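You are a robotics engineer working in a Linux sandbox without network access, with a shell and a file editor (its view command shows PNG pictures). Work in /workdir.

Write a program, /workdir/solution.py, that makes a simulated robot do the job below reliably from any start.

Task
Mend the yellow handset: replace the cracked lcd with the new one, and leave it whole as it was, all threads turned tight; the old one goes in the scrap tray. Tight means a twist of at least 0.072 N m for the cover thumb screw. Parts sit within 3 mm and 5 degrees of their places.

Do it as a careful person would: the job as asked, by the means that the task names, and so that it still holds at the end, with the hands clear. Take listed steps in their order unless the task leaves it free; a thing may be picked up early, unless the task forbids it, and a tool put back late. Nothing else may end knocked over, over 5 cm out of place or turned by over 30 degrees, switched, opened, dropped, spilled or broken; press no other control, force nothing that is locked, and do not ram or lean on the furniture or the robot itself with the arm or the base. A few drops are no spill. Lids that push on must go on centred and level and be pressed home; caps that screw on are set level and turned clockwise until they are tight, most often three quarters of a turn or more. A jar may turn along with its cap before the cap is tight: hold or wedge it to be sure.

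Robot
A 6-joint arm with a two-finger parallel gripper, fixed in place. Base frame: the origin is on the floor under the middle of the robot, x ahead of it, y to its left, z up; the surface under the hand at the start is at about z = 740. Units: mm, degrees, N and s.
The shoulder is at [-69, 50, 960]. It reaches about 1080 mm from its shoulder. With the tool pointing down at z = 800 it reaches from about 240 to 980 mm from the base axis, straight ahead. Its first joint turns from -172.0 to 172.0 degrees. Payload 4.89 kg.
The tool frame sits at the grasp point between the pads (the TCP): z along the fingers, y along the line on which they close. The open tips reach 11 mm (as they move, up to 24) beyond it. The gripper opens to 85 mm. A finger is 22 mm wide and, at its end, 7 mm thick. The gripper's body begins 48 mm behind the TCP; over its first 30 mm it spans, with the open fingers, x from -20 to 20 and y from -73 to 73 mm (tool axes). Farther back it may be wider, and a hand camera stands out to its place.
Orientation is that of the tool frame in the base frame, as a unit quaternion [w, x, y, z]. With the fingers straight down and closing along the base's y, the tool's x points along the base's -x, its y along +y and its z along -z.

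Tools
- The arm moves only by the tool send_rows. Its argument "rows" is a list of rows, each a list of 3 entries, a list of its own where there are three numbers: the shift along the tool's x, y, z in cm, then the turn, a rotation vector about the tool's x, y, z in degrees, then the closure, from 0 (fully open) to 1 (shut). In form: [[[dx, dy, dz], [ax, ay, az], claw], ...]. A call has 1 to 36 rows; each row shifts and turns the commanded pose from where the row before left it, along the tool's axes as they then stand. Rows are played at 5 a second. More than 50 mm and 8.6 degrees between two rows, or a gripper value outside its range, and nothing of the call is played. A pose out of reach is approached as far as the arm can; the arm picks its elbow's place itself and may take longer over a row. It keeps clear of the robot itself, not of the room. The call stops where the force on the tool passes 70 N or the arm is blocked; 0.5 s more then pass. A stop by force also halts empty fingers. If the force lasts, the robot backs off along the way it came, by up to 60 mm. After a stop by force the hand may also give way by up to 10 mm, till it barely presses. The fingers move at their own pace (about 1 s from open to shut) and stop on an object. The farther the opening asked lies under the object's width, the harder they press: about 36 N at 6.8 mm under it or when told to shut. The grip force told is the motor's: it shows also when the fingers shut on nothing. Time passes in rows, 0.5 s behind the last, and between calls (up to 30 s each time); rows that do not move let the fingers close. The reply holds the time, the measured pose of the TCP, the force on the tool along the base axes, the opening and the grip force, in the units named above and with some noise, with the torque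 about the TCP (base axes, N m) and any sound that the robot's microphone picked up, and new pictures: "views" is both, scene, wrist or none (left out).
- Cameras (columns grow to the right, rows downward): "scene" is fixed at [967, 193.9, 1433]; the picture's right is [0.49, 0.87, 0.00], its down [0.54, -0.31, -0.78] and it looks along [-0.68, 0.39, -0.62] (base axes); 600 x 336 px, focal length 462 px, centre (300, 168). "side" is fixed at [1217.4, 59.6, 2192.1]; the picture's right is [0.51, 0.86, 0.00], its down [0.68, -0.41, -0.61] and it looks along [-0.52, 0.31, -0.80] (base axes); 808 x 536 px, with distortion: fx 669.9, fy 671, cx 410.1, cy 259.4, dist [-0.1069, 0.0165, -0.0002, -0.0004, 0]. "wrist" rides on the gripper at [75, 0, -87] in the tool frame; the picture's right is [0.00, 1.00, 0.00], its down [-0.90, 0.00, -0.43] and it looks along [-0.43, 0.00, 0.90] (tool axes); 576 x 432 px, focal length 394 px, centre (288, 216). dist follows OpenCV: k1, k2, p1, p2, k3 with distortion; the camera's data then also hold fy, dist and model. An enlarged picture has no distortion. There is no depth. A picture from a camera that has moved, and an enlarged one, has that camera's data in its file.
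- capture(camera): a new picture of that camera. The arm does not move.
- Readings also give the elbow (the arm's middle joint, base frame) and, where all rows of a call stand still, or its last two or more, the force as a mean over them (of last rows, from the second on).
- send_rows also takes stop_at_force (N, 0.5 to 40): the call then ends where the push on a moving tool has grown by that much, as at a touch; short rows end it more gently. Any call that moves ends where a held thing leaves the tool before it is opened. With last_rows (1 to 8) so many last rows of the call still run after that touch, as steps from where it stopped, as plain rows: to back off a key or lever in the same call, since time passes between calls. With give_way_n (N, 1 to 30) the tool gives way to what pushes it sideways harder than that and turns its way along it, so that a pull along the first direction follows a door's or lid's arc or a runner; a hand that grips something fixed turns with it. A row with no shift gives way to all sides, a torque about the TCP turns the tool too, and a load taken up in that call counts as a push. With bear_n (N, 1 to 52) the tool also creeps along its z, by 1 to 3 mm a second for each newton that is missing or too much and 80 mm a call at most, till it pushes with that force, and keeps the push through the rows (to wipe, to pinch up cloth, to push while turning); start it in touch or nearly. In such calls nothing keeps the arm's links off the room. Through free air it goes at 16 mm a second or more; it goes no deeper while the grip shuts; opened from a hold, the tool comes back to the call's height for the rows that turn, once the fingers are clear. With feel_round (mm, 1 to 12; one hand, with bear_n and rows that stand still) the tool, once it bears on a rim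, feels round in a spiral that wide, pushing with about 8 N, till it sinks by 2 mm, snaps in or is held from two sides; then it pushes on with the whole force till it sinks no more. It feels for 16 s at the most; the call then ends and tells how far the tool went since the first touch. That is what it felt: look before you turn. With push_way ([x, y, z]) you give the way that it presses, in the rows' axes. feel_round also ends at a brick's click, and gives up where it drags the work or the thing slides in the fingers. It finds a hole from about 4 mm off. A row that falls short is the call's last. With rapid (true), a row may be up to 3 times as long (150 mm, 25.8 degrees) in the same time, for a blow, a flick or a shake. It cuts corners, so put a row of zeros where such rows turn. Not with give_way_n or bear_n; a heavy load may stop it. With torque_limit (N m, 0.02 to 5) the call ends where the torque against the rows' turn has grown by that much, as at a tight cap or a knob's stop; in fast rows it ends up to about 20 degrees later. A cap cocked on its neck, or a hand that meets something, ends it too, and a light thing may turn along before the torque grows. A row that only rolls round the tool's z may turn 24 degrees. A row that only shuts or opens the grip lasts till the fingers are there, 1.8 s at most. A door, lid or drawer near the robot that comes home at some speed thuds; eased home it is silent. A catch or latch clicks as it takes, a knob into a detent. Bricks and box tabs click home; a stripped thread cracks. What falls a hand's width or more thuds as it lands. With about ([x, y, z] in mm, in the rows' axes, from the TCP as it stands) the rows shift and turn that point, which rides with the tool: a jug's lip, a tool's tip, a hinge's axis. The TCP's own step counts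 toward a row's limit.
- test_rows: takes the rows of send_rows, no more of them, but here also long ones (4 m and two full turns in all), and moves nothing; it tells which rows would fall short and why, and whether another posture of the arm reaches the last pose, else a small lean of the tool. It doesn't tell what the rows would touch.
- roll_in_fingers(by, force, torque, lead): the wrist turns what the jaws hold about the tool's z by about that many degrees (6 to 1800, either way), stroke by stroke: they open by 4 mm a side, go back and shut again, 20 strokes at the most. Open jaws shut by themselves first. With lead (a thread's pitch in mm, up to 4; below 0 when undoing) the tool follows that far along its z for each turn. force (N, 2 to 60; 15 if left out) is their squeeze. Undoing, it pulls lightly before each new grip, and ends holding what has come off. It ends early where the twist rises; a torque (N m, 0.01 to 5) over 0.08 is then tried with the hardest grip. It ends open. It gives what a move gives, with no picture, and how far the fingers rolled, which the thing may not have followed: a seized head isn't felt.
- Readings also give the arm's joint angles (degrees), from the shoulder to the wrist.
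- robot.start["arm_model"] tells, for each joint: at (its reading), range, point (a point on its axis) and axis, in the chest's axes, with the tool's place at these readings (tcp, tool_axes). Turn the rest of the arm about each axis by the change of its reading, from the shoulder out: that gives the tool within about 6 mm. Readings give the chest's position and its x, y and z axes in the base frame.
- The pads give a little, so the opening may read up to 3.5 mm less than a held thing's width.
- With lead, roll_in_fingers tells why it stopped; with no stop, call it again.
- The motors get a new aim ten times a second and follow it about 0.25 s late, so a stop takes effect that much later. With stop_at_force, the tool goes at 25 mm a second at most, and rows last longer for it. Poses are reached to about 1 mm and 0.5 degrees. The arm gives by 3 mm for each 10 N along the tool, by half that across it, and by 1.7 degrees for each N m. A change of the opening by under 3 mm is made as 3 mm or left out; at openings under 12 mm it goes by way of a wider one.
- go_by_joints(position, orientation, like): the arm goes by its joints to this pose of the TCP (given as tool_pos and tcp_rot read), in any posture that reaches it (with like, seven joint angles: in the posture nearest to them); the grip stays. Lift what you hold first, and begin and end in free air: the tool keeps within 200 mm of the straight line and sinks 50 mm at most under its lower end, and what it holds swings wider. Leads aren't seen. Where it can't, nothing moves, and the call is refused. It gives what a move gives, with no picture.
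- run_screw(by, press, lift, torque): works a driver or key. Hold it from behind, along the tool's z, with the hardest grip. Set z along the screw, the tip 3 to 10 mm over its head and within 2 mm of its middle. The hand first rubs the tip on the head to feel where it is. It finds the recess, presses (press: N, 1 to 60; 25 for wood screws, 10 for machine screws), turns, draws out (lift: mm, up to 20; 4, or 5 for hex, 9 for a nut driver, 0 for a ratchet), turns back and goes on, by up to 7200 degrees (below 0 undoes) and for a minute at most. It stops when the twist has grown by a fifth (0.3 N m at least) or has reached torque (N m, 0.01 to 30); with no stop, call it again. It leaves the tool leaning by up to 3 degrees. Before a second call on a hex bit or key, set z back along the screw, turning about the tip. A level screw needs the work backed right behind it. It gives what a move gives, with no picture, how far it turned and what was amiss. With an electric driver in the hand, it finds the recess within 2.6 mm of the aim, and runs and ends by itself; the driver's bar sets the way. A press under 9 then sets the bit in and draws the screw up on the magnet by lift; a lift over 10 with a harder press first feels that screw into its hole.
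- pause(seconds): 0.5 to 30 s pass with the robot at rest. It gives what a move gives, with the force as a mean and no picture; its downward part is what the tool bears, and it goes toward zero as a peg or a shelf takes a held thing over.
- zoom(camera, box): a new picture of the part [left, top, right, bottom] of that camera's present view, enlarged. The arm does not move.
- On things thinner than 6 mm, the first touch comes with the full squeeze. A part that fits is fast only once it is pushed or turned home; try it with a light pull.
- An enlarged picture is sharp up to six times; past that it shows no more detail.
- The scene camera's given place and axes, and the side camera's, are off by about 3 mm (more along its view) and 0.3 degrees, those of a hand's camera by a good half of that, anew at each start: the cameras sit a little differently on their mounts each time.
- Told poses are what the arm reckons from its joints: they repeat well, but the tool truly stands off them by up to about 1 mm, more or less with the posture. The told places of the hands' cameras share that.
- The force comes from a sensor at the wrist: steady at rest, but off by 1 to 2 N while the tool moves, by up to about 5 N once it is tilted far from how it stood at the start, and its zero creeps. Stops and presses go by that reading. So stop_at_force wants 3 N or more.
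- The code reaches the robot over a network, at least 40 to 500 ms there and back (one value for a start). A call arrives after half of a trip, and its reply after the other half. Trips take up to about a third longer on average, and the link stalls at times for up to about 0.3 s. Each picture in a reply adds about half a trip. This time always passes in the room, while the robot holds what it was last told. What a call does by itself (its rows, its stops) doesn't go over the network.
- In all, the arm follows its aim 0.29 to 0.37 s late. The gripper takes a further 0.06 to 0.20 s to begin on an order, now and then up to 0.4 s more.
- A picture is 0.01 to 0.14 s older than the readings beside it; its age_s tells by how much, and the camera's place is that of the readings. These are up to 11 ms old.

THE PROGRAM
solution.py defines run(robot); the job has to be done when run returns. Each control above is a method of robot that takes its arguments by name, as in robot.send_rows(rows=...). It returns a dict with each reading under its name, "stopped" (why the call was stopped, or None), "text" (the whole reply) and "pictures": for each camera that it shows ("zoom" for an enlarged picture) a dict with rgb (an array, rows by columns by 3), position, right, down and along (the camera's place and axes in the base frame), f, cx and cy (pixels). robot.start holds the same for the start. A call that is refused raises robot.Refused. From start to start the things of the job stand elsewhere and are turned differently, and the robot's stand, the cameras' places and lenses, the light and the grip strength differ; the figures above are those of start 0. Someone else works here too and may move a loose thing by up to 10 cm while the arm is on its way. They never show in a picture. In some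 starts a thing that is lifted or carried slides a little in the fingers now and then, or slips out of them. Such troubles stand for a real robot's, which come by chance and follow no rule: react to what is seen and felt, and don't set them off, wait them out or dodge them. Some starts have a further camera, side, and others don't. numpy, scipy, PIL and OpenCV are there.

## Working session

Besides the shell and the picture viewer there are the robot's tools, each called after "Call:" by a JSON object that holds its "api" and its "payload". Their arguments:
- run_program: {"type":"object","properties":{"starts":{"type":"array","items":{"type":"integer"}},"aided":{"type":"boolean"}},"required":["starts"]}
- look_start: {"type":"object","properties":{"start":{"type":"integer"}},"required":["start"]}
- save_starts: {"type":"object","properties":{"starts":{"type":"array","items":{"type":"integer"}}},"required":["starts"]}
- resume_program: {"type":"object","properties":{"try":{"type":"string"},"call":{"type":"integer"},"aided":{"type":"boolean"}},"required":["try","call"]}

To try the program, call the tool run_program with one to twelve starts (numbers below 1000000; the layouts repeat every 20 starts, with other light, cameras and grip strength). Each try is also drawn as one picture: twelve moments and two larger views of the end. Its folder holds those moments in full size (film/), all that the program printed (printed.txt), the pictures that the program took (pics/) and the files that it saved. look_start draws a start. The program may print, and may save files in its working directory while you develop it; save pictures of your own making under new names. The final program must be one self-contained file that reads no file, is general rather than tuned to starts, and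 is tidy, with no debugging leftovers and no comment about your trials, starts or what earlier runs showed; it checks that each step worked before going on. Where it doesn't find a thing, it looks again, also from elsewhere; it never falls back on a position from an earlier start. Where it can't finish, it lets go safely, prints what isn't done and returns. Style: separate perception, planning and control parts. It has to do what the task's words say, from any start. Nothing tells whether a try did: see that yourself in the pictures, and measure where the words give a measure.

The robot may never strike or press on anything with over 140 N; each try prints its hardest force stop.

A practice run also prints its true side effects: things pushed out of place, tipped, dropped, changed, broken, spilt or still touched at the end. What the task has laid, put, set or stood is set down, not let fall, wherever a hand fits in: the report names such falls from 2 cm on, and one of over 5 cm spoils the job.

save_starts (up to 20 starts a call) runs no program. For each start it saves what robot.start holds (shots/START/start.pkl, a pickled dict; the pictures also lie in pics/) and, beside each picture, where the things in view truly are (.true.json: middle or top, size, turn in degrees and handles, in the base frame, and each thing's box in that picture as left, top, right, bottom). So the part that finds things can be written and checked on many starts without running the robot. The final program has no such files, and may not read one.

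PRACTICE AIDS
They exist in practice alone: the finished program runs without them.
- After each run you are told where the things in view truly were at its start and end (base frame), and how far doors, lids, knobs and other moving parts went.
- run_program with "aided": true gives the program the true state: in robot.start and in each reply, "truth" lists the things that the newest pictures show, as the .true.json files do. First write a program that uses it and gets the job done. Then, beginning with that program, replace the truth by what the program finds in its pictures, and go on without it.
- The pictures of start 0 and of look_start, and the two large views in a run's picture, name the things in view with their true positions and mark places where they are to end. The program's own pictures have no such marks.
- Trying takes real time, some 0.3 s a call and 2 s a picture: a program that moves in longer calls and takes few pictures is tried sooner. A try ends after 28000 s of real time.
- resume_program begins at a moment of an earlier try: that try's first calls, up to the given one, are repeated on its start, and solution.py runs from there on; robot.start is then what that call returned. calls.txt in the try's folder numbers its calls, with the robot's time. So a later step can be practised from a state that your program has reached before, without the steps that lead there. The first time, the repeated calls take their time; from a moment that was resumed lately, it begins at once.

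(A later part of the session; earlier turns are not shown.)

```bash
cd /workdir; cat dev/src/d_planning.py dev/src/e_control.py
```

```text
# ======================================================================================
# Planning
# ======================================================================================

HEADROOM = 7.0      # between what is carried and what it passes over
HOVER = 30.0        # from where the hand makes its last approach

Grip = namedtuple("Grip", "tool width opening")     # the tool's pose in the thing's frame


class Kinematics:
    """Tells which poses the arm reaches in its present posture, and with which joint angles."""

    def __init__(self, start, tool):
        model = start["arm_model"]
        chest = np.array(start["chest axes"], float)
        self.points = np.array(model["point"]) @ chest + start["chest position"]
        self.axes = np.array(model["axis"]) @ chest
        self.home, self.tool = np.array(model["at"], float), tool
        margins = np.array([3, 3, -1, 8, 3, 3, 5])
        self.low, self.high = np.array(model["range"], float).T + [margins, -margins]

    def bearing(self, tool):
        x, y, _ = place_of(tool) - self.points[0]
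        return np.degrees(np.arctan2(y, x))

    def forward(self, joints):
        """The tool's pose, and the points and axes of the joints."""
        motion, points, axes = np.eye(4), [], []
        for point, axis, angle in zip(self.points, self.axes, joints - self.home):
            points.append(apply(motion, point))
            axes.append(motion[:3, :3] @ axis)
            motion = motion @ shift(*point) @ spin(*(axis * angle)) @ shift(*-point)
        return motion @ self.tool, np.array(points), np.array(axes)

    def solve(self, tool):
        lever = 300.0
        joints = self.home.copy()
        swing = wrap(self.bearing(tool) - self.bearing(self.tool))
        joints[[0, 6]] += swing, swing - yaw_of(tool) + yaw_of(self.tool)
        for _ in range(20):
            pose, points, axes = self.forward(joints)
            error = np.r_[place_of(tool) - place_of(pose), lever * np.radians(turn_of(tool @ inv(pose)))]
            if np.linalg.norm(error) < 0.5:
                joints[6] = wrap(joints[6])
                return joints if np.all((joints > self.low) & (joints < self.high)) else None
            slopes = np.c_[np.cross(axes, place_of(pose) - points), lever * axes].T
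            step = np.degrees(slopes.T @ np.linalg.solve(slopes @ slopes.T + 25 * np.eye(6), error))
            joints += step / max(1.0, np.abs(step).max() / 20)
        return None

    def reaches(self, *tools, elbow=0.0):
        """Whether all the poses are reached with the elbow bent by at least so much."""
        return all(joints is not None and joints[3] >= elbow for joints in map(self.solve, tools))

    def with_roll(self, point, roll):
        """The tool straight down at a point, with its last joint at the given angle."""
        for yaw in (0, 180):
            joints = self.solve(level(point, yaw) @ DOWN)
            if joints is not None:
                return level(point, yaw + joints[6] - roll) @ DOWN
        raise Failure("a place that has to be worked at is out of reach")


def hand_points(*gaps):
    """Points that fill the fingers at these gaps and cover the underside of the hand."""
    points = [lattice([-20, 0, 20], np.linspace(-73, 73, 15), [-48])]
    for gap in gaps:
        sections = finger_sections(gap)
        for height in (0, 3, 6, 10, 15, 20, 26, 32, 38, 45, 52):
            z = sections[0, 0] - height
            half, inner, outer = (np.interp(-z, -sections[:, 0], column) for column in sections.T[1:])
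            ys = np.linspace(inner, outer, 3)
            points.append(lattice(np.linspace(-half, half, 7), np.r_[ys, -ys], [z]))
    return np.concatenate(points)


def usual_grip(thing, turn, along=0.0):
    width = thing.size[1]
    tool = shift(along, 0, thing.bite + tip_reach(width)) @ spin(z=turn) @ DOWN
    return Grip(tool, width, width + 11)


def grip_choices(thing, to_seat):
    """Ways to take a flat thing by two opposite sides, each with a cost. Those to_seat leave
    the fingers room in the handset."""
    length, width, height = thing.size
    turns = (0, 180) if to_seat or length > 70 else (0, 90, 180, 270)
    alongs = (0, -4, 4) if to_seat else (0, -4, 4, -8, 8, -13, 13, -18, 18, -26, 26, -35, 35, -45, 45)
    pitches = (0,) if to_seat else (0, -10, 10, -20, 20, -30, 30)
    bites = {thing.bite} | {b for b in (-4, -2, 0.7, 1.5, 2.5) if b > thing.bite or not to_seat}
    pad = lattice(np.arange(-10.5, 11), [0], np.arange(0.25, 16, 0.5))
    for turn, along, pitch, bite in itertools.product(turns, alongs, pitches, bites):
        across, side = (width, length) if turn % 180 == 0 else (length, width)
        tips = shift(along, 0, bite) @ spin(y=pitch)
        x, _, z = apply(tips, pad).T
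        contact = 0.5 * np.sum((np.abs(x) < side / 2) & (z > 0) & (z < min(height, 11)))
        if contact < 40:
            continue
        cost = 0.3 * abs(along) + 0.2 * abs(pitch) + 0.3 * abs(bite - thing.bite) \
            + 0.15 * max(0, 90 - contact) + (2 if turn % 180 else 0)
        tool = spin(z=turn) @ tips @ shift(z=tip_reach(across)) @ DOWN
        yield cost, Grip(tool, across, across + 11)
        yield cost + 3, Grip(tool, across, across + 6)


class Bench:
    """What is known of the workplace, and the plans that follow from it."""

    CELL = 4.0
    XS, YS = np.arange(-400, 401, CELL), np.arange(-320, 121, CELL)

    def __init__(self, kinematics, handset):
        self.kinematics, self.handset = kinematics, handset
        self.poses = {thing: self.seat(thing) for thing in (*SCREWS, *LAYERS, OLD_LCD)}
        self.cells = apply(handset, lattice(self.XS, self.YS, [0])).reshape(len(self.XS), -1, 3)
        self.bare = np.zeros(self.cells.shape[:2], bool)

    @property
    def table(self):
        return self.handset[2, 3]

    def seat(self, thing):
        return self.handset @ shift(*thing.seat)

    def in_seat(self, thing, pose, sideways=2.0, height=1.4):
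        apart = offset(thing, pose, self.seat(thing))
        return apart[0] < sideways and apart[1] < height

    def on_jig(self, thing):
        """Whether a thing lies on the jig, or right beside it."""
        x, y, _ = np.abs(apply(inv(self.handset) @ self.poses[thing], thing.outline)).T
        return np.maximum(x - 88, y - 42).min() < 15

    def within_workplace(self, pose):
        """The things of this job lie neither on the leaflet nor in the next workplace."""
        x, y, _ = place_of(inv(self.handset) @ pose)
        return abs(x) < 440 and -330 < y < 250

    def note_bare_table(self, view):
        self.bare |= view.sample(view.colours, self.cells) == TABLE

    def note_obstacle(self, pose, radius):
        self.bare &= np.linalg.norm(self.cells[..., :2] - pose[:2, 3], axis=-1) > radius

    def solids(self, without=None):
        """All known obstacles, as frames with a box in each."""
        found = [(self.handset, box) for box in JIG_BOXES]
        found += [(self.handset, (x - 3.5, x + 3.5, -3.5, 3.5, 0, POST_TOP)) for x in POSTS]
        return found + [(pose, box) for thing, pose in self.poses.items() if thing is not without
                        for box in thing.solids]

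    def room(self, points, without=None):
        """How much room the points have to the sides; negative if they run into something."""
        if points[:, 2].min() < self.table + 0.3:
            return -1.0
        least = np.inf
        for frame, box in self.solids(without):
            local = apply(inv(frame), points)
            low, high = np.array(box[::2]), np.array(box[1::2])
            outside = np.maximum(low - local, local - high)[local[:, 2] < high[2] + 0.5]
            least = min(least, outside[:, :2].max(1).min(initial=np.inf))
        return least

    def ceiling(self, start, end, radius, without=None):
        """The height of the tallest thing near the straight way between two poses."""
        way = np.linspace(place_of(start), place_of(end), 25)
        top = self.table + 15
        for frame, box in self.solids(without):
            local = apply(inv(frame), way)[:, :2]
            if np.maximum(box[0:4:2] - local, local - box[1:4:2]).max(1).min() < radius:
                top = max(top, apply(frame, lattice(box[:2], box[2:4], box[4:]))[:, 2].max())
        return top

    def plan_grip(self, thing, pose, yaw, to_seat=False):
        """The best grip on a thing for a hand that now has this yaw, or None."""
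        def effort(grip):
            tool = pose @ grip.tool
            return 0.1 * tilt_of(tool) + 0.005 * abs(wrap(yaw_of(tool) - yaw))

        def feasible(grip):
            tool = pose @ grip.tool
            needed = [tool, tool @ shift(z=-HOVER)] + [self.seat(thing) @ grip.tool] * to_seat
            return tilt_of(tool) < 38 and self.kinematics.reaches(*needed)

        if self.in_seat(thing, pose, 3.0, 3.5):
            choices = [(0, usual_grip(thing, turn)) for turn in (0, 180)]
        else:
            choices, hands = [], {}
            for cost, grip in grip_choices(thing, to_seat):
                gaps = grip.width, grip.opening
                if gaps not in hands:
                    hands[gaps] = hand_points(*gaps)
                room = self.room(apply(pose @ grip.tool, hands[gaps]), without=thing)
                if room > 1.0:
                    choices.append((cost + 2 * max(0.0, 4 - room), grip))
        choices.sort(key=lambda choice: choice[0] + effort(choice[1]))
        return next((grip for _, grip in choices if feasible(grip)), None)

    def footprints(self, solids, thing, margins):
        """The cells where the thing, lying along the handset, comes within margins of the solids."""
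        taken = np.zeros(self.bare.shape, np.uint8)
        for frame, (x0, x1, y0, y1, _, _) in solids:
            x, y, _ = np.moveaxis(apply(inv(frame), self.cells), -1, 0)
            taken |= (x > x0) & (x < x1) & (y > y0) & (y < y1)
        return self.widened(taken, thing, margins)

    def widened(self, cells, thing, margins):
        extent = [int((size + 2 * margin) / self.CELL) | 1 for size, margin in zip(thing.size, margins)]
        return cv2.dilate(cells, np.ones(extent, np.uint8)) > 0

    def plan_spot(self, thing, held, near):
        """A free, level place for a thing that is held so in the tool's frame: close to where it
        is, and with little to carry it over."""
        margins = np.array([12 if thing.size[0] > 70 else 26, 26])
        unknown = cv2.morphologyEx((~self.bare).astype(np.uint8), cv2.MORPH_OPEN, np.ones((3, 3)))
        unknown[[0, -1]] = unknown[:, [0, -1]] = 1
        free = ~(self.widened(unknown, thing, margins) | self.footprints(self.solids(thing), thing, margins + 12))
        loose = [(pose, box) for other, pose in self.poses.items() for box in other.solids
                 if other is not thing and not self.on_jig(other)]
        under = self.footprints(loose, thing, (4, 4))
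        here = np.unravel_index(np.linalg.norm(self.cells - place_of(near), axis=-1).argmin(), free.shape)
        ends = np.argwhere(free)[::3]
        ways = np.linspace(np.broadcast_to(here, ends.shape), ends, 20).round().astype(int)
        costs = np.linalg.norm(ends - here, axis=1) * (1 + 4 * under[ways[..., 0], ways[..., 1]].mean(0))
        yaws = sorted((yaw_of(self.handset) + turn for turn in (0, 180)),
                      key=lambda yaw: abs(wrap(yaw - yaw_of(near))))
        for (i, j), yaw in itertools.product(ends[np.argsort(costs)], yaws):
            spot = level(self.cells[i, j], yaw)
            if self.kinematics.reaches(spot @ inv(held), raised(spot @ inv(held), 130), elbow=30):
                return spot
        raise Failure(f"there is no free spot for the {thing.name}")

    def plan_scrap_place(self, held, yaw):
        """Where in the tray the held LCD goes; it leans only if the tray is hard to reach."""
        tray, hand = self.poses[TRAY], hand_points(40, 52)
        shifts = sorted(itertools.product((0, -10, 10, -20, 20), repeat=2), key=lambda s: np.hypot(*s))
        turns = sorted((0, 90, 180, 270), key=lambda turn: abs(wrap(yaw_of(tray) + turn - yaw)))
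        outward = spin(z=self.kinematics.bearing(tray))
        for lean, (x, y), turn in itertools.product((0, 6, 12, 18), shifts, turns):
            place = shift(*apply(tray, (x, y, TRAY_FLOOR))) @ outward @ spin(y=-lean) \
                @ inv(outward) @ spin(z=yaw_of(tray) + turn)
            points = np.r_[apply(place, OLD_LCD.corners), apply(place @ inv(held), hand)]
            lift = self.table + TRAY_FLOOR - points[:, 2].min()
            tool = raised(place, lift) @ inv(held)
            if self.room(points + (0, 0, lift + 1), without=OLD_LCD) > 4 \
                    and self.kinematics.reaches(tool, raised(tool, 60)):
                return raised(place, lift)
        raise Failure("there is no place in the scrap tray that the hand can reach")


def plan_look(kinematics, point, height, yaw, sideways=0.0):
    """A tool pose from which the hand camera has the point in the middle of its picture,
    with a yaw as near to the given one as the arm allows."""
    for above, turn in itertools.product((height, 0.8 * height), (0, 30, -30, 60, -60, 90, -90, 135, -135, 180)):
        ahead = 75 - 0.45 * (above + 87)
        tool = level(point, yaw + turn) @ shift(ahead, sideways, above) @ DOWN
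        if kinematics.reaches(tool):
            return tool
    return None


# ======================================================================================
# Control
# ======================================================================================

# Paces, in mm a row.
BRISK, STEADY, SLOW, CREEP = 45.0, 20.0, 4.0, 1.0

# Sideways offsets to try, one after another, where something catches.
DITHER = [(radius * np.cos(angle), radius * np.sin(angle))
          for radius, count in ((0, 1), (0.8, 4), (1.5, 6))
          for angle in np.arange(count) * 2 * np.pi / count + radius]


class Dropped(Setback):
    """What the fingers held has left them."""


class Arm:
    """Moves the arm by rows. These are relative, so it keeps track of the pose it has asked for.
    Its tool frame lies midway between the fingers."""

    def __init__(self, robot):
        self.robot = robot
        self.fingers = np.eye(4)    # the tool frame, in the one that the arm tells
        self.holding = None         # the width of what is in the fingers
        self.popped = False         # whether something was heard to come out of its clips
        self.note(robot.start)
        self.kinematics = Kinematics(robot.start, self.tool)
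        self.aim = self.tool.copy()
        self.claw = 1 - min(self.gap, FULL_GAP) / FULL_GAP

    def note(self, reply):
        w, x, y, z = reply["tcp_rot"]
        told = shift(*reply["tool_pos"])
        told[:3, :3] = Rotation.from_quat([x, y, z, w]).as_matrix()
        self.tool = told @ self.fingers
        self.gap, self.joints = reply["finger_gap"], np.array(reply["joint angles"])
        self.torque = np.array(reply["torque"])
        self.popped |= "heard: pop" in reply["text"]
        return reply["stopped"]

    def move_frame(self, change):
        self.fingers, self.tool, self.aim = self.fingers @ change, self.tool @ change, self.aim @ change

    def follow(self, poses, **options):
        """Play a row to each pose in turn; returns why the arm stopped, if it did."""
        for first in range(0, len(poses), 36):
            way = [self.aim] + poses[first:first + 36]
            steps = [self.fingers @ inv(a) @ b @ inv(self.fingers) for a, b in zip(way, way[1:])]
            rows = [[(place_of(step) / 10).tolist(), turn_of(step).tolist(), self.claw] for step in steps]
            stopped = self.note(self.robot.send_rows(rows=rows, **options))
            self.aim = self.tool.copy() if stopped else way[-1]
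            if self.holding and self.gap < self.holding - 4:
                self.holding = None
                raise Dropped("it slipped out of the fingers")
            if stopped:
                return stopped
        return None

    def way_to(self, target, pace, start=None):
        """Poses along the straight way, turning the way round that the last joint allows."""
        start = self.aim if start is None else start
        turn = wrap(yaw_of(target) - yaw_of(start))
        if abs(turn) > 3:
            here, there = self.kinematics.solve(start), self.kinematics.solve(target)
            if there is None:
                raise Setback("a pose is out of reach")
            change = there - (self.joints if here is None else here)
            turn += 360 * round((change[0] - change[6] - turn) / 360)
        lean = turn_of(inv(start) @ spin(z=-turn) @ target)
        move = place_of(target) - place_of(start)
        count = int(max(np.linalg.norm(move) / pace, (abs(turn) + np.linalg.norm(lean)) / 8.4)) + 1
        bearing = shift(*-place_of(start)) @ start
        return [shift(*(place_of(start) + share * move)) @ spin(z=share * turn) @ bearing @ spin(*(share * lean))
                for share in np.arange(1, count + 1) / count]

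    def go(self, *targets, pace=BRISK):
        """Go through free air to each target in turn, and make sure of arriving."""
        for _ in range(3):
            way = [self.aim]
            for target in targets:
                way += self.way_to(target, pace, way[-1])
            stopped = self.follow(way[1:])
            if stopped:
                raise Setback(f"the arm was stopped on its way ({stopped})")
            miss = inv(self.tool) @ self.aim
            if np.linalg.norm(place_of(miss)) < 2.0 and np.linalg.norm(turn_of(miss)) < 0.8:
                return
            self.aim, targets = self.tool.copy(), targets[-1:]
        raise Setback("the arm does not get to where it is sent")

    def rise(self, height, pace=STEADY):
        self.go(raised(self.aim, height), pace=pace)

    def feel(self, move, force, creep=6.0):
        """Shift by a vector, the last part of it at a creep. True if something was touched."""
        length = np.linalg.norm(move)
        start, unit = self.aim, np.array(move) / length
        middle = shift(*(unit * max(0.0, length - creep))) @ start
        way = self.way_to(middle, SLOW) + self.way_to(shift(*move) @ start, CREEP, middle)
        if not self.follow(way, stop_at_force=force):
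            return False
        on_line = shift(*(unit * ((place_of(self.tool) - place_of(start)) @ unit))) @ start
        if np.linalg.norm(place_of(on_line) - place_of(self.tool)) < 2.5:
            self.aim = on_line
        return True

    def lower_to(self, height, force, creep=6.0):
        return self.feel((0, 0, min(height - self.aim[2, 3], -0.5)), force, creep)

    def draw_up_to(self, height):
        """Draw the load straight up; where it catches, try again a little to the side."""
        line = self.aim
        for x, y in DITHER:
            if x or y:
                self.follow([shift(x, y, 0) @ at_height(line, self.aim[2, 3] - 0.5)])
            if not self.feel((0, 0, max(0.5, height - self.aim[2, 3])), force=4.5, creep=40):
                return True
        return False

    def feel_in(self, height, radius=3.0):
        """Lower the load into a close fit, feeling round for it where it meets a rim.
        True if the tool got down to the height."""
        self.lower_to(height - 2.0, force=4, creep=40)
        if self.tool[2, 3] > height + 1.3:
            self.follow([self.aim] * 4, feel_round=radius, bear_n=7, push_way=(-self.aim[2, :3]).tolist())
            self.aim = self.tool.copy()
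        return self.tool[2, 3] < height + 1.3

    def press(self, force):
        self.follow([self.aim] * 10, bear_n=force)
        self.aim = self.tool.copy()

    def jaws(self, gap):
        self.holding = None
        self.claw = float(np.clip(1 - gap / FULL_GAP, 0, 1))
        self.follow([self.aim])

    def grasp(self, width, squeeze):
        """Shut the fingers to squeeze mm under a thing's width. True if they found it."""
        self.jaws(width - squeeze)
        if width - 2.5 < self.gap < width + 2.5:
            self.holding = width
        return self.holding is not None

    def roll(self, angle, lead=0.0, **options):
        """Turn about the tool's axis, clockwise seen from above, and advance by lead mm a turn.
        Returns the angle turned."""
        before, start = self.joints[6], self.aim

        def turned(by):
            return start @ shift(z=lead * by / 360) @ spin(z=by)

        count = int(abs(angle) / 23) + 1
        if self.follow([turned(angle * (i + 1) / count) for i in range(count)], rapid=abs(angle) > 8.4, **options):
            self.aim = turned(self.joints[6] - before)
        return self.joints[6] - before

    def resting_twist(self):
        """The mean torque about the vertical while the arm stands still."""
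        readings = []
        for _ in range(3):
            self.note(self.robot.pause(seconds=0.5))
            readings.append(self.torque[2])
        return float(np.mean(readings))
```

```bash
cd /workdir; cat dev/src/f_job.py
```

```text
# ======================================================================================
# The job
# ======================================================================================

NOMINAL_TABLE = 740.0
SURVEY_POINTS = ((-120, -30), (170, -10), (0, -130), (-220, 60), (290, 40), (0, 110), (200, -160), (-200, -160))

PROBE_GAP = 15.0        # of the fingers, when their tips are to feel a height
ROLL_LIMIT = 165.0      # of the last joint, either way
TIGHT = 0.085           # N m, still left once the wrist has come to rest


class Hands:
    """Finding, picking up and setting down: the skills that the steps of the job share."""

    def __init__(self, robot):
        self.arm = Arm(robot)
        self.kinematics = self.arm.kinematics
        self.cameras = Cameras(robot, self.arm)
        self.bench = None
        self.load = None    # the thing in the fingers
        self.held = None    # its pose in the tool's frame

    # ---- getting about

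    def lowest_point(self, tool):
        points = hand_points(self.arm.gap)
        if self.load:
            points = np.r_[points, apply(self.held, self.load.corners)]
        return apply(tool, points)[:, 2].min()

    def travel(self, target):
        """Go to a pose, over everything that stands along the way."""
        start = self.arm.aim
        radius = 50 if self.load and self.load.size[0] < 70 else 80
        floor = self.bench.ceiling(start, target, radius, self.load) + (HEADROOM if self.load else 20)
        ends = [raised(pose, max(0.0, floor - self.lowest_point(pose))) for pose in (start, target)]
        self.arm.go(*ends, target, pace=STEADY if self.load else BRISK)

    def clear_above(self, tool):
        """The pose straight above this one at which the hand and its load pass over all near it."""
        radius = 50 if self.load and self.load.size[0] < 70 else 80
        floor = self.bench.ceiling(tool, tool, radius, self.load) + HEADROOM
        return raised(tool, max(0.0, floor - self.lowest_point(tool)))

    def look_at(self, point, height, yaw, sideways=0.0):
        tool = plan_look(self.kinematics, point, height, yaw, sideways)
        if tool is None:
            return None
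        self.arm.claw = 0.0
        self.travel(tool)
        return self.cameras.view()

    def along_handset(self):
        """The yaw along the handset that leaves the last joint the most room."""
        def roll(yaw):
            joints = self.kinematics.solve(level(apply(self.bench.handset, (0, 0, 100)), yaw) @ DOWN)
            return np.inf if joints is None else abs(joints[6]) + (yaw != yaws[0]) * 120
        yaws = [yaw_of(self.bench.handset) + turn for turn in (0, 180)]
        return min(yaws, key=roll)

    # ---- finding

    def spot_things(self, view, things, centre, radius):
        """Note roughly where those of the things lie that the view shows."""
        found = []
        for thing in things:
            for pose in search(view, thing, (*centre[:2], self.bench.table), radius):
                if thing in FITTINGS:
                    checked = best_fit(thing, [pose], [view], SAME_PLANE)
                    pose = checked and checked.pose
                if pose is not None and self.bench.within_workplace(pose):
                    self.bench.poses[thing] = pose
                    found.append(thing)
                    break
        return found

    def survey(self, wanted, least=1):
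        """Look over the bench from above, from one place after another, till the wanted
        things are seen."""
        missing = set(wanted)
        for count, (x, y) in enumerate(SURVEY_POINTS):
            if count >= least and not missing:
                break
            point = apply(self.bench.handset, (x, y, 0))
            view = self.look_at(point, 280, self.along_handset())
            if view is not None:
                self.bench.note_bare_table(view)
                unknown = {thing for thing in FITTINGS if thing not in self.bench.poses}
                missing -= set(self.spot_things(view, missing | unknown, point, 300))

    def look_closely(self, thing, pose):
        """Views of a thing from its left and from its right."""
        yaw = self.along_handset()
        if thing not in FITTINGS:
            yaw = min((yaw_of(pose) + turn for turn in (0, 180)), key=lambda other: abs(wrap(other - yaw)))
        views = [self.look_at(apply(pose, (0, 0, thing.face)), 105, yaw, side) for side in (-40, 40)]
        return [view for view in views if view is not None]

    def measure(self, thing, guess):
        """Look closely for a thing at or near the guess; its pose, or None."""
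        views = self.look_closely(thing, guess)
        if not views:
            return None
        slack = SAME_PLANE if thing in FITTINGS else ANY_POSE
        found = fit(thing, guess, views, slack)
        if merit(found) > 0.8 and max(offset(thing, found.pose, guess)) < 4:
            return self.come_to_rest(thing, found.pose, views)
        for rough in [pose for view in views for pose in search(view, thing, place_of(guess), 130, least=0.4)][:4]:
            if np.linalg.norm(rough[:2, 3] - guess[:2, 3]) > 15:
                views, guess = self.look_closely(thing, rough) or views, rough
            guesses = [rough] if thing in FITTINGS else stereo_guesses(thing, rough, self.bench.table, views)
            found = best_fit(thing, guesses, views, slack)
            if found is not None:
                return self.come_to_rest(thing, found.pose, views)
        return None

    def come_to_rest(self, thing, pose, views):
        """A thing that is found as good as flat in its seat or on the table is taken to be just
        that. The loose things next to it are measured anew, as they may be in the fingers' way."""
        if thing in FITTINGS:
            return pose
        centre = (*pose[:2, 3], self.bench.table)
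        for other in (SHORT_REST, STAND, TRAY):
            guesses = [guess for view in views for guess in search(view, other, centre, 100, least=0.45)]
            known = self.bench.poses.get(other)
            if known is not None and np.linalg.norm(place_of(known) - centre) < 100:
                guesses.append(known)
            found = best_fit(other, guesses, views, SAME_PLANE)
            if found is not None:
                self.bench.poses[other] = found.pose
        for height in (self.bench.seat(thing)[2, 3], self.bench.table):
            if offset(thing, pose, laid_flat(pose, height))[1] < 1.4:
                return fit(thing, laid_flat(pose, height), views, SAME_PLANE).pose
        return pose

    def locate(self, thing):
        """Where a thing is now: it is sought where it was last seen, then all over the bench."""
        for _ in range(3):
            if thing in self.bench.poses:
                pose = self.measure(thing, self.bench.poses[thing])
                if pose is not None:
                    self.bench.poses[thing] = pose
                    return pose
                del self.bench.poses[thing]
            self.survey([thing])
        raise Failure(f"the {thing.name} is not to be found")

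    def confirm(self, thing):
        """One more look from where the hand is, since loose things may get moved."""
        found = fit(thing, self.bench.poses[thing], [self.cameras.view()], SAME_PLANE)
        if found.support < 0.55 or offset(thing, found.pose, self.bench.poses[thing])[0] > 4:
            raise Setback(f"the {thing.name} is no longer where it was")
        self.bench.poses[thing] = found.pose
        return found.pose

    def feel_height(self, expected):
        """From above, touch what is expected at a height with the fingertips; its height, or None."""
        arm, reach = self.arm, tip_reach(PROBE_GAP)
        arm.claw = 1 - PROBE_GAP / FULL_GAP
        arm.go(at_height(arm.aim, expected + reach + 14))
        touched = arm.lower_to(expected + reach - 8, force=3.5, creep=20)
        height = arm.tool[2, 3] - reach
        arm.rise(HOVER)
        return height if touched else None

    # ---- picking up and setting down

    def take_hold(self, thing, grip, tool):
        """From straight behind a tool pose, bring the open fingers there and shut them."""
        arm = self.arm
        arm.go(tool @ shift(z=-14), pace=2 * SLOW)
        arm.feel(14 * tool[:3, 2], force=4)
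        x, _, z = place_of(inv(arm.tool) @ tool)
        if z > 2.0:
            raise Setback(f"the fingers met something on their way to the {thing.name}")
        if not arm.grasp(grip.width, squeeze=7):
            raise Setback(f"the fingers did not get hold of the {thing.name}")
        return shift(x, 0, z) @ inv(grip.tool)

    def pick(self, thing, grip):
        self.arm.claw = 1 - grip.opening / FULL_GAP
        self.travel(self.bench.poses[thing] @ grip.tool @ shift(z=-HOVER))
        self.held = self.take_hold(thing, grip, self.confirm(thing) @ grip.tool)
        self.load = thing
        self.lift_clear()
        self.check_load()

    def lift_clear(self):
        if not self.arm.draw_up_to(self.clear_above(self.arm.aim)[2, 3]):
            name = self.load.name
            self.arm.lower_to(self.arm.aim[2, 3] - 30, force=4, creep=30)
            self.let_go()
            raise Setback(f"the {name} is caught")

    def check_load(self):
        """See how the load lies in the fingers now."""
        if self.load not in SCREWS:
            self.held = fit_held(self.load, self.held, self.cameras.view())

    def carry_over(self, place):
        """Bring the load to right above a place; returns the tool pose that puts it there."""
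        self.travel(self.clear_above(place @ inv(self.held)))
        self.check_load()
        tool = place @ inv(self.held)
        self.arm.go(self.clear_above(tool), pace=SLOW)
        return tool

    def let_go(self):
        """Open the fingers, note where the load stays behind, and draw the hand away."""
        arm = self.arm
        if self.load:
            self.bench.poses[self.load] = arm.tool @ self.held
        self.load = None
        arm.jaws(min(FULL_GAP, arm.gap + 11))
        arm.go(arm.aim @ shift(z=-HOVER), pace=STEADY / 2)

    def set_down(self, place):
        """Lower the load at a place till it, or the fingers, rest on the floor there."""
        arm, thing, floor = self.arm, self.load, place[2, 3]
        tool = self.carry_over(place)
        height = tool[2, 3] + floor - self.lowest_point(tool)
        arm.lower_to(height - 5, force=3.5, creep=11)
        if arm.tool[2, 3] > height + 3.5:
            self.lift_clear()
            return False
        self.let_go()
        self.bench.poses[thing] = laid_flat(self.bench.poses[thing], floor)
        return True

    def lay_on_table(self):
        for _ in range(4):
            spot = self.bench.plan_spot(self.load, self.held, self.arm.tool @ self.held)
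            if self.set_down(spot):
                return
            self.bench.note_obstacle(spot, self.load.size[0] / 2)
        raise Failure(f"the {self.load.name} cannot be set down")

    def pick_anyhow(self, thing):
        grip = self.bench.plan_grip(thing, self.bench.poses[thing], self.along_handset())
        if grip is None:
            raise Setback(f"there is no room for the fingers at the {thing.name}")
        self.pick(thing, grip)

    def move_to_table(self, thing):
        self.pick_anyhow(thing)
        self.lay_on_table()


class Repair(Hands):
    """The steps of the job. Each one looks first, so that it can be begun again."""

    def __init__(self, robot):
        super().__init__(robot)
        self.holes = {}     # for each screw, where its hole lies along the stand

    def steps(self):
        yield "finding the handset", self.find_handset
        yield "looking over the bench", self.look_over_bench
        for screw in SCREWS:
            yield "taking out a thumb screw", lambda: self.take_out_screw(screw)
        for thing in LAYERS:
            yield f"taking off the {thing.name}", lambda: self.lay_aside(thing)
        yield "scrapping the old LCD", self.scrap_old_lcd
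        for thing in (NEW_LCD, *reversed(LAYERS)):
            yield f"fitting the {thing.name}", lambda: self.put_in(thing)
        for screw in SCREWS:
            yield "putting in a thumb screw", lambda: self.put_in_screw(screw)

    # ---- before the work

    def handset_candidates(self):
        """Places where the cameras see something like the back cover; pictures of it are among them."""
        centre = (300, 450, NOMINAL_TABLE + COVER.seat[2])
        for camera in self.cameras.fixed + ["wrist"]:
            yield from search(self.cameras.view(camera), COVER, centre, 650, least=0.5)
        for bearing in range(0, 121, 30):
            point = apply(spin(z=bearing), (680, 0, centre[2]))
            self.arm.go(plan_look(self.kinematics, point, 300, bearing))
            yield from search(self.cameras.view(), COVER, point, 300, least=0.5)

    def find_handset(self):
        arm = self.arm
        arm.claw = 0.0
        arm.rise(max(0.0, NOMINAL_TABLE + 310 - arm.aim[2, 3]))
        for rough in self.handset_candidates():
            high = plan_look(self.kinematics, place_of(rough), 280, self.kinematics.bearing(rough))
            if high is None:
                continue
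            arm.go(high)
            view = self.cameras.view()
            found = best_fit(COVER, search(view, COVER, place_of(rough), 80), [view], LEVEL)
            if found is not None:
                self.cameras.keep_tint(view)
                return self.measure_handset(found.pose)
        raise Setback("the handset is not to be seen")

    def measure_handset(self, cover):
        """See the cover from three sides and feel its height. This also shows how the camera
        and the fingers sit on the wrist."""
        views, poses = [], []
        for roll in (90, 0, -90):
            self.arm.go(self.kinematics.with_roll(apply(cover, (0, 0, 110)), roll))
            views.append(self.cameras.view())
            found = best_fit(COVER, search(views[-1], COVER, place_of(cover), 20), views[-1:], LEVEL)
            if found is None:
                raise Setback("the back cover cannot be measured")
            poses.append(found.pose)
        top = self.feel_height(poses[0][2, 3] + COVER.size[2])
        if top is None:
            raise Setback("the back cover is not at the height where it was seen")
        cover, correction = calibrate(COVER, laid_flat(poses[0], top - COVER.size[2]), poses, views)
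        self.cameras.correct(correction, views)
        self.arm.move_frame(shift(y=finger_offset(views)))
        self.bench = Bench(self.kinematics, laid_flat(cover, cover[2, 3] - COVER.seat[2]))

    def look_over_bench(self):
        """Find the loose things; a new LCD that lies in the way is put down on its own."""
        self.survey([TRAY, NEW_LCD], least=3)
        pose = self.locate(NEW_LCD)
        stand = self.bench.poses.get(STAND)
        if stand is None or self.bench.on_jig(NEW_LCD) or np.linalg.norm(stand[:2, 3] - pose[:2, 3]) < 75:
            self.move_to_table(NEW_LCD)

    # ---- the layers of the handset

    def lay_aside(self, thing):
        self.locate(thing)
        if self.bench.on_jig(thing) or tilt_of(self.bench.poses[thing]) > 2:
            self.move_to_table(thing)
        self.press_home()

    def press_home(self):
        """If the handset was pulled out of the jig's clips, press it back by its posts."""
        arm = self.arm
        for post in POSTS * arm.popped:
            arm.claw = 1.0
            self.travel(level(apply(self.bench.handset, (post, 0, POST_TOP + HOVER + 10)), self.along_handset()) @ DOWN)
            if arm.lower_to(arm.aim[2, 3] - HOVER, force=3.5, creep=20):
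                arm.press(25)
            arm.rise(HOVER)
        arm.popped = False

    def scrap_old_lcd(self):
        self.locate(TRAY)
        self.locate(OLD_LCD)
        self.pick_anyhow(OLD_LCD)
        if not self.set_down(self.bench.plan_scrap_place(self.held, yaw_of(self.arm.tool @ self.held))):
            raise Setback("the old LCD met something above the tray's floor")

    def put_in(self, thing):
        seat = self.bench.seat(thing)
        if self.bench.in_seat(thing, self.locate(thing)):
            return
        grip = self.bench.plan_grip(thing, self.bench.poses[thing], self.along_handset(), to_seat=True)
        if grip is None:
            self.move_to_table(thing)
            raise Setback(f"the {thing.name} had to be laid flat first")
        self.pick(thing, grip)
        self.insert(seat)
        self.let_go()
        if not self.bench.in_seat(thing, self.locate(thing)):
            raise Setback(f"the {thing.name} is not down in its seat")

    def insert(self, place):
        """Feel the load into a place that it fits closely."""
        for turn in (0, 0.7, -0.7):
            tool = self.carry_over(place @ spin(z=turn))
            if self.arm.feel_in(tool[2, 3]):
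                return
            self.lift_clear()
        raise Setback(f"the {self.load.name} does not go into its place")

    # ---- the thumb screws

    def upright(self, point, roll):
        """A screw's pose with its tip at a point, such that the usual grip on it has the last
        joint at the given angle."""
        grip = usual_grip(SCREWS[0], 0).tool
        return self.kinematics.with_roll(point + place_of(grip), roll) @ inv(grip)

    def grip_screw(self, screw, point, roll):
        grip = usual_grip(screw, 0)
        tool = self.upright(point, roll) @ grip.tool
        self.arm.claw = 1 - grip.opening / FULL_GAP
        self.travel(raised(tool, HOVER))
        self.held = self.take_hold(screw, grip, tool)

    def regrip_screw(self, screw, roll):
        """Let go of the screw, turn the last joint to an angle and take hold again."""
        arm, grip = self.arm, usual_grip(screw, 0)
        arm.jaws(grip.opening)
        arm.roll(roll - arm.joints[6])
        if not arm.grasp(grip.width, squeeze=8):
            raise Setback("the fingers did not get hold of the screw")

    def hole(self, screw):
        """Where the tip of a screw is when it stands in its hole of the stand."""
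        return apply(self.bench.poses[STAND], (self.holes[screw], 0, STAND.size[2] - SCREW_SHANK))

    def take_out_screw(self, screw):
        arm = self.arm
        self.locate(STAND)
        self.grip_screw(screw, place_of(self.bench.seat(screw)), ROLL_LIMIT)
        for stroke in range(12):
            arm.roll(-ROLL_LIMIT - arm.joints[6], lead=SCREW_PITCH * (stroke < 6))
            if stroke >= 6:
                height = arm.aim[2, 3]
                if not arm.feel((0, 0, 3.5), force=4.5):
                    break
                arm.go(at_height(arm.aim, height))
            self.regrip_screw(screw, ROLL_LIMIT)
        else:
            raise Failure("a thumb screw does not come off its thread")
        self.load = screw
        self.lift_clear()
        self.holes.setdefault(screw, next(x for x in STAND_HOLES if x not in self.holes.values()))
        self.insert(self.upright(self.hole(screw), -140))
        self.let_go()

    def put_in_screw(self, screw):
        arm, seat = self.arm, self.bench.seat(screw)
        self.locate(STAND)
        self.grip_screw(screw, self.hole(screw), -50)
        self.regrip_screw(screw, -140)
        self.load = screw
        self.lift_clear()
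        self.insert(self.upright(apply(seat, (0, 0, SCREW_TRAVEL)), -ROLL_LIMIT))
        self.load, self.bench.poses[screw] = None, seat
        for _ in range(12):
            wanted = ROLL_LIMIT - arm.joints[6]
            travel_left = (arm.aim @ self.held)[2, 3] - seat[2, 3]
            if arm.roll(wanted, lead=SCREW_PITCH * (travel_left > 0), torque_limit=0.07) < wanted - 5:
                break
            self.regrip_screw(screw, -ROLL_LIMIT)
        else:
            raise Setback("the screw turns without getting tight")
        self.tighten(screw)
        self.let_go()

    def tighten(self, screw):
        arm, grip = self.arm, usual_grip(screw, 0)
        arm.jaws(grip.opening)
        arm.roll(-100 - arm.joints[6])
        idle = arm.resting_twist()
        if not arm.grasp(grip.width, squeeze=8):
            raise Setback("the fingers did not get hold of the screw")
        firm = 0
        for _ in range(25):
            arm.roll(8)
            firm = firm + 1 if arm.torque[2] - idle >= TIGHT else 0
            if firm == 2:
                return
        raise Setback("the screw does not get tight")

    # ---- when a step goes wrong

    def make_safe(self):
        """Get the fingers empty, by setting down what they hold, and clear of the work."""
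        if self.load and self.arm.holding:
            self.lift_clear()
            self.lay_on_table()
            return
        if self.load:
            self.bench.poses[self.load] = laid_flat(self.arm.tool @ self.held, self.bench.table)
            self.load = None
        self.let_go()

    def persist(self, name, step):
        for attempt in range(6):
            try:
                if attempt:
                    self.make_safe()
                return step()
            except Setback as trouble:
                print(f"While {name}: {trouble}.")
        raise Failure("it went wrong again and again")

    def withdraw(self):
        """Leave the work with empty fingers, whatever state it is in."""
        with suppress(Failure, Setback):
            self.make_safe()
        with suppress(Setback):
            if self.load:
                self.arm.lower_to(self.bench.table, force=4, creep=60)
                self.let_go()
        with suppress(Setback):
            self.arm.rise(80)


def run(robot):
    repair = Repair(robot)
    for name, step in repair.steps():
        try:
            repair.persist(name, step)
        except (Failure, robot.Refused) as trouble:
            print(f"Not done, from {name} on: {trouble}.")
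            break
    else:
        print("The handset is mended.")
    repair.withdraw()
```

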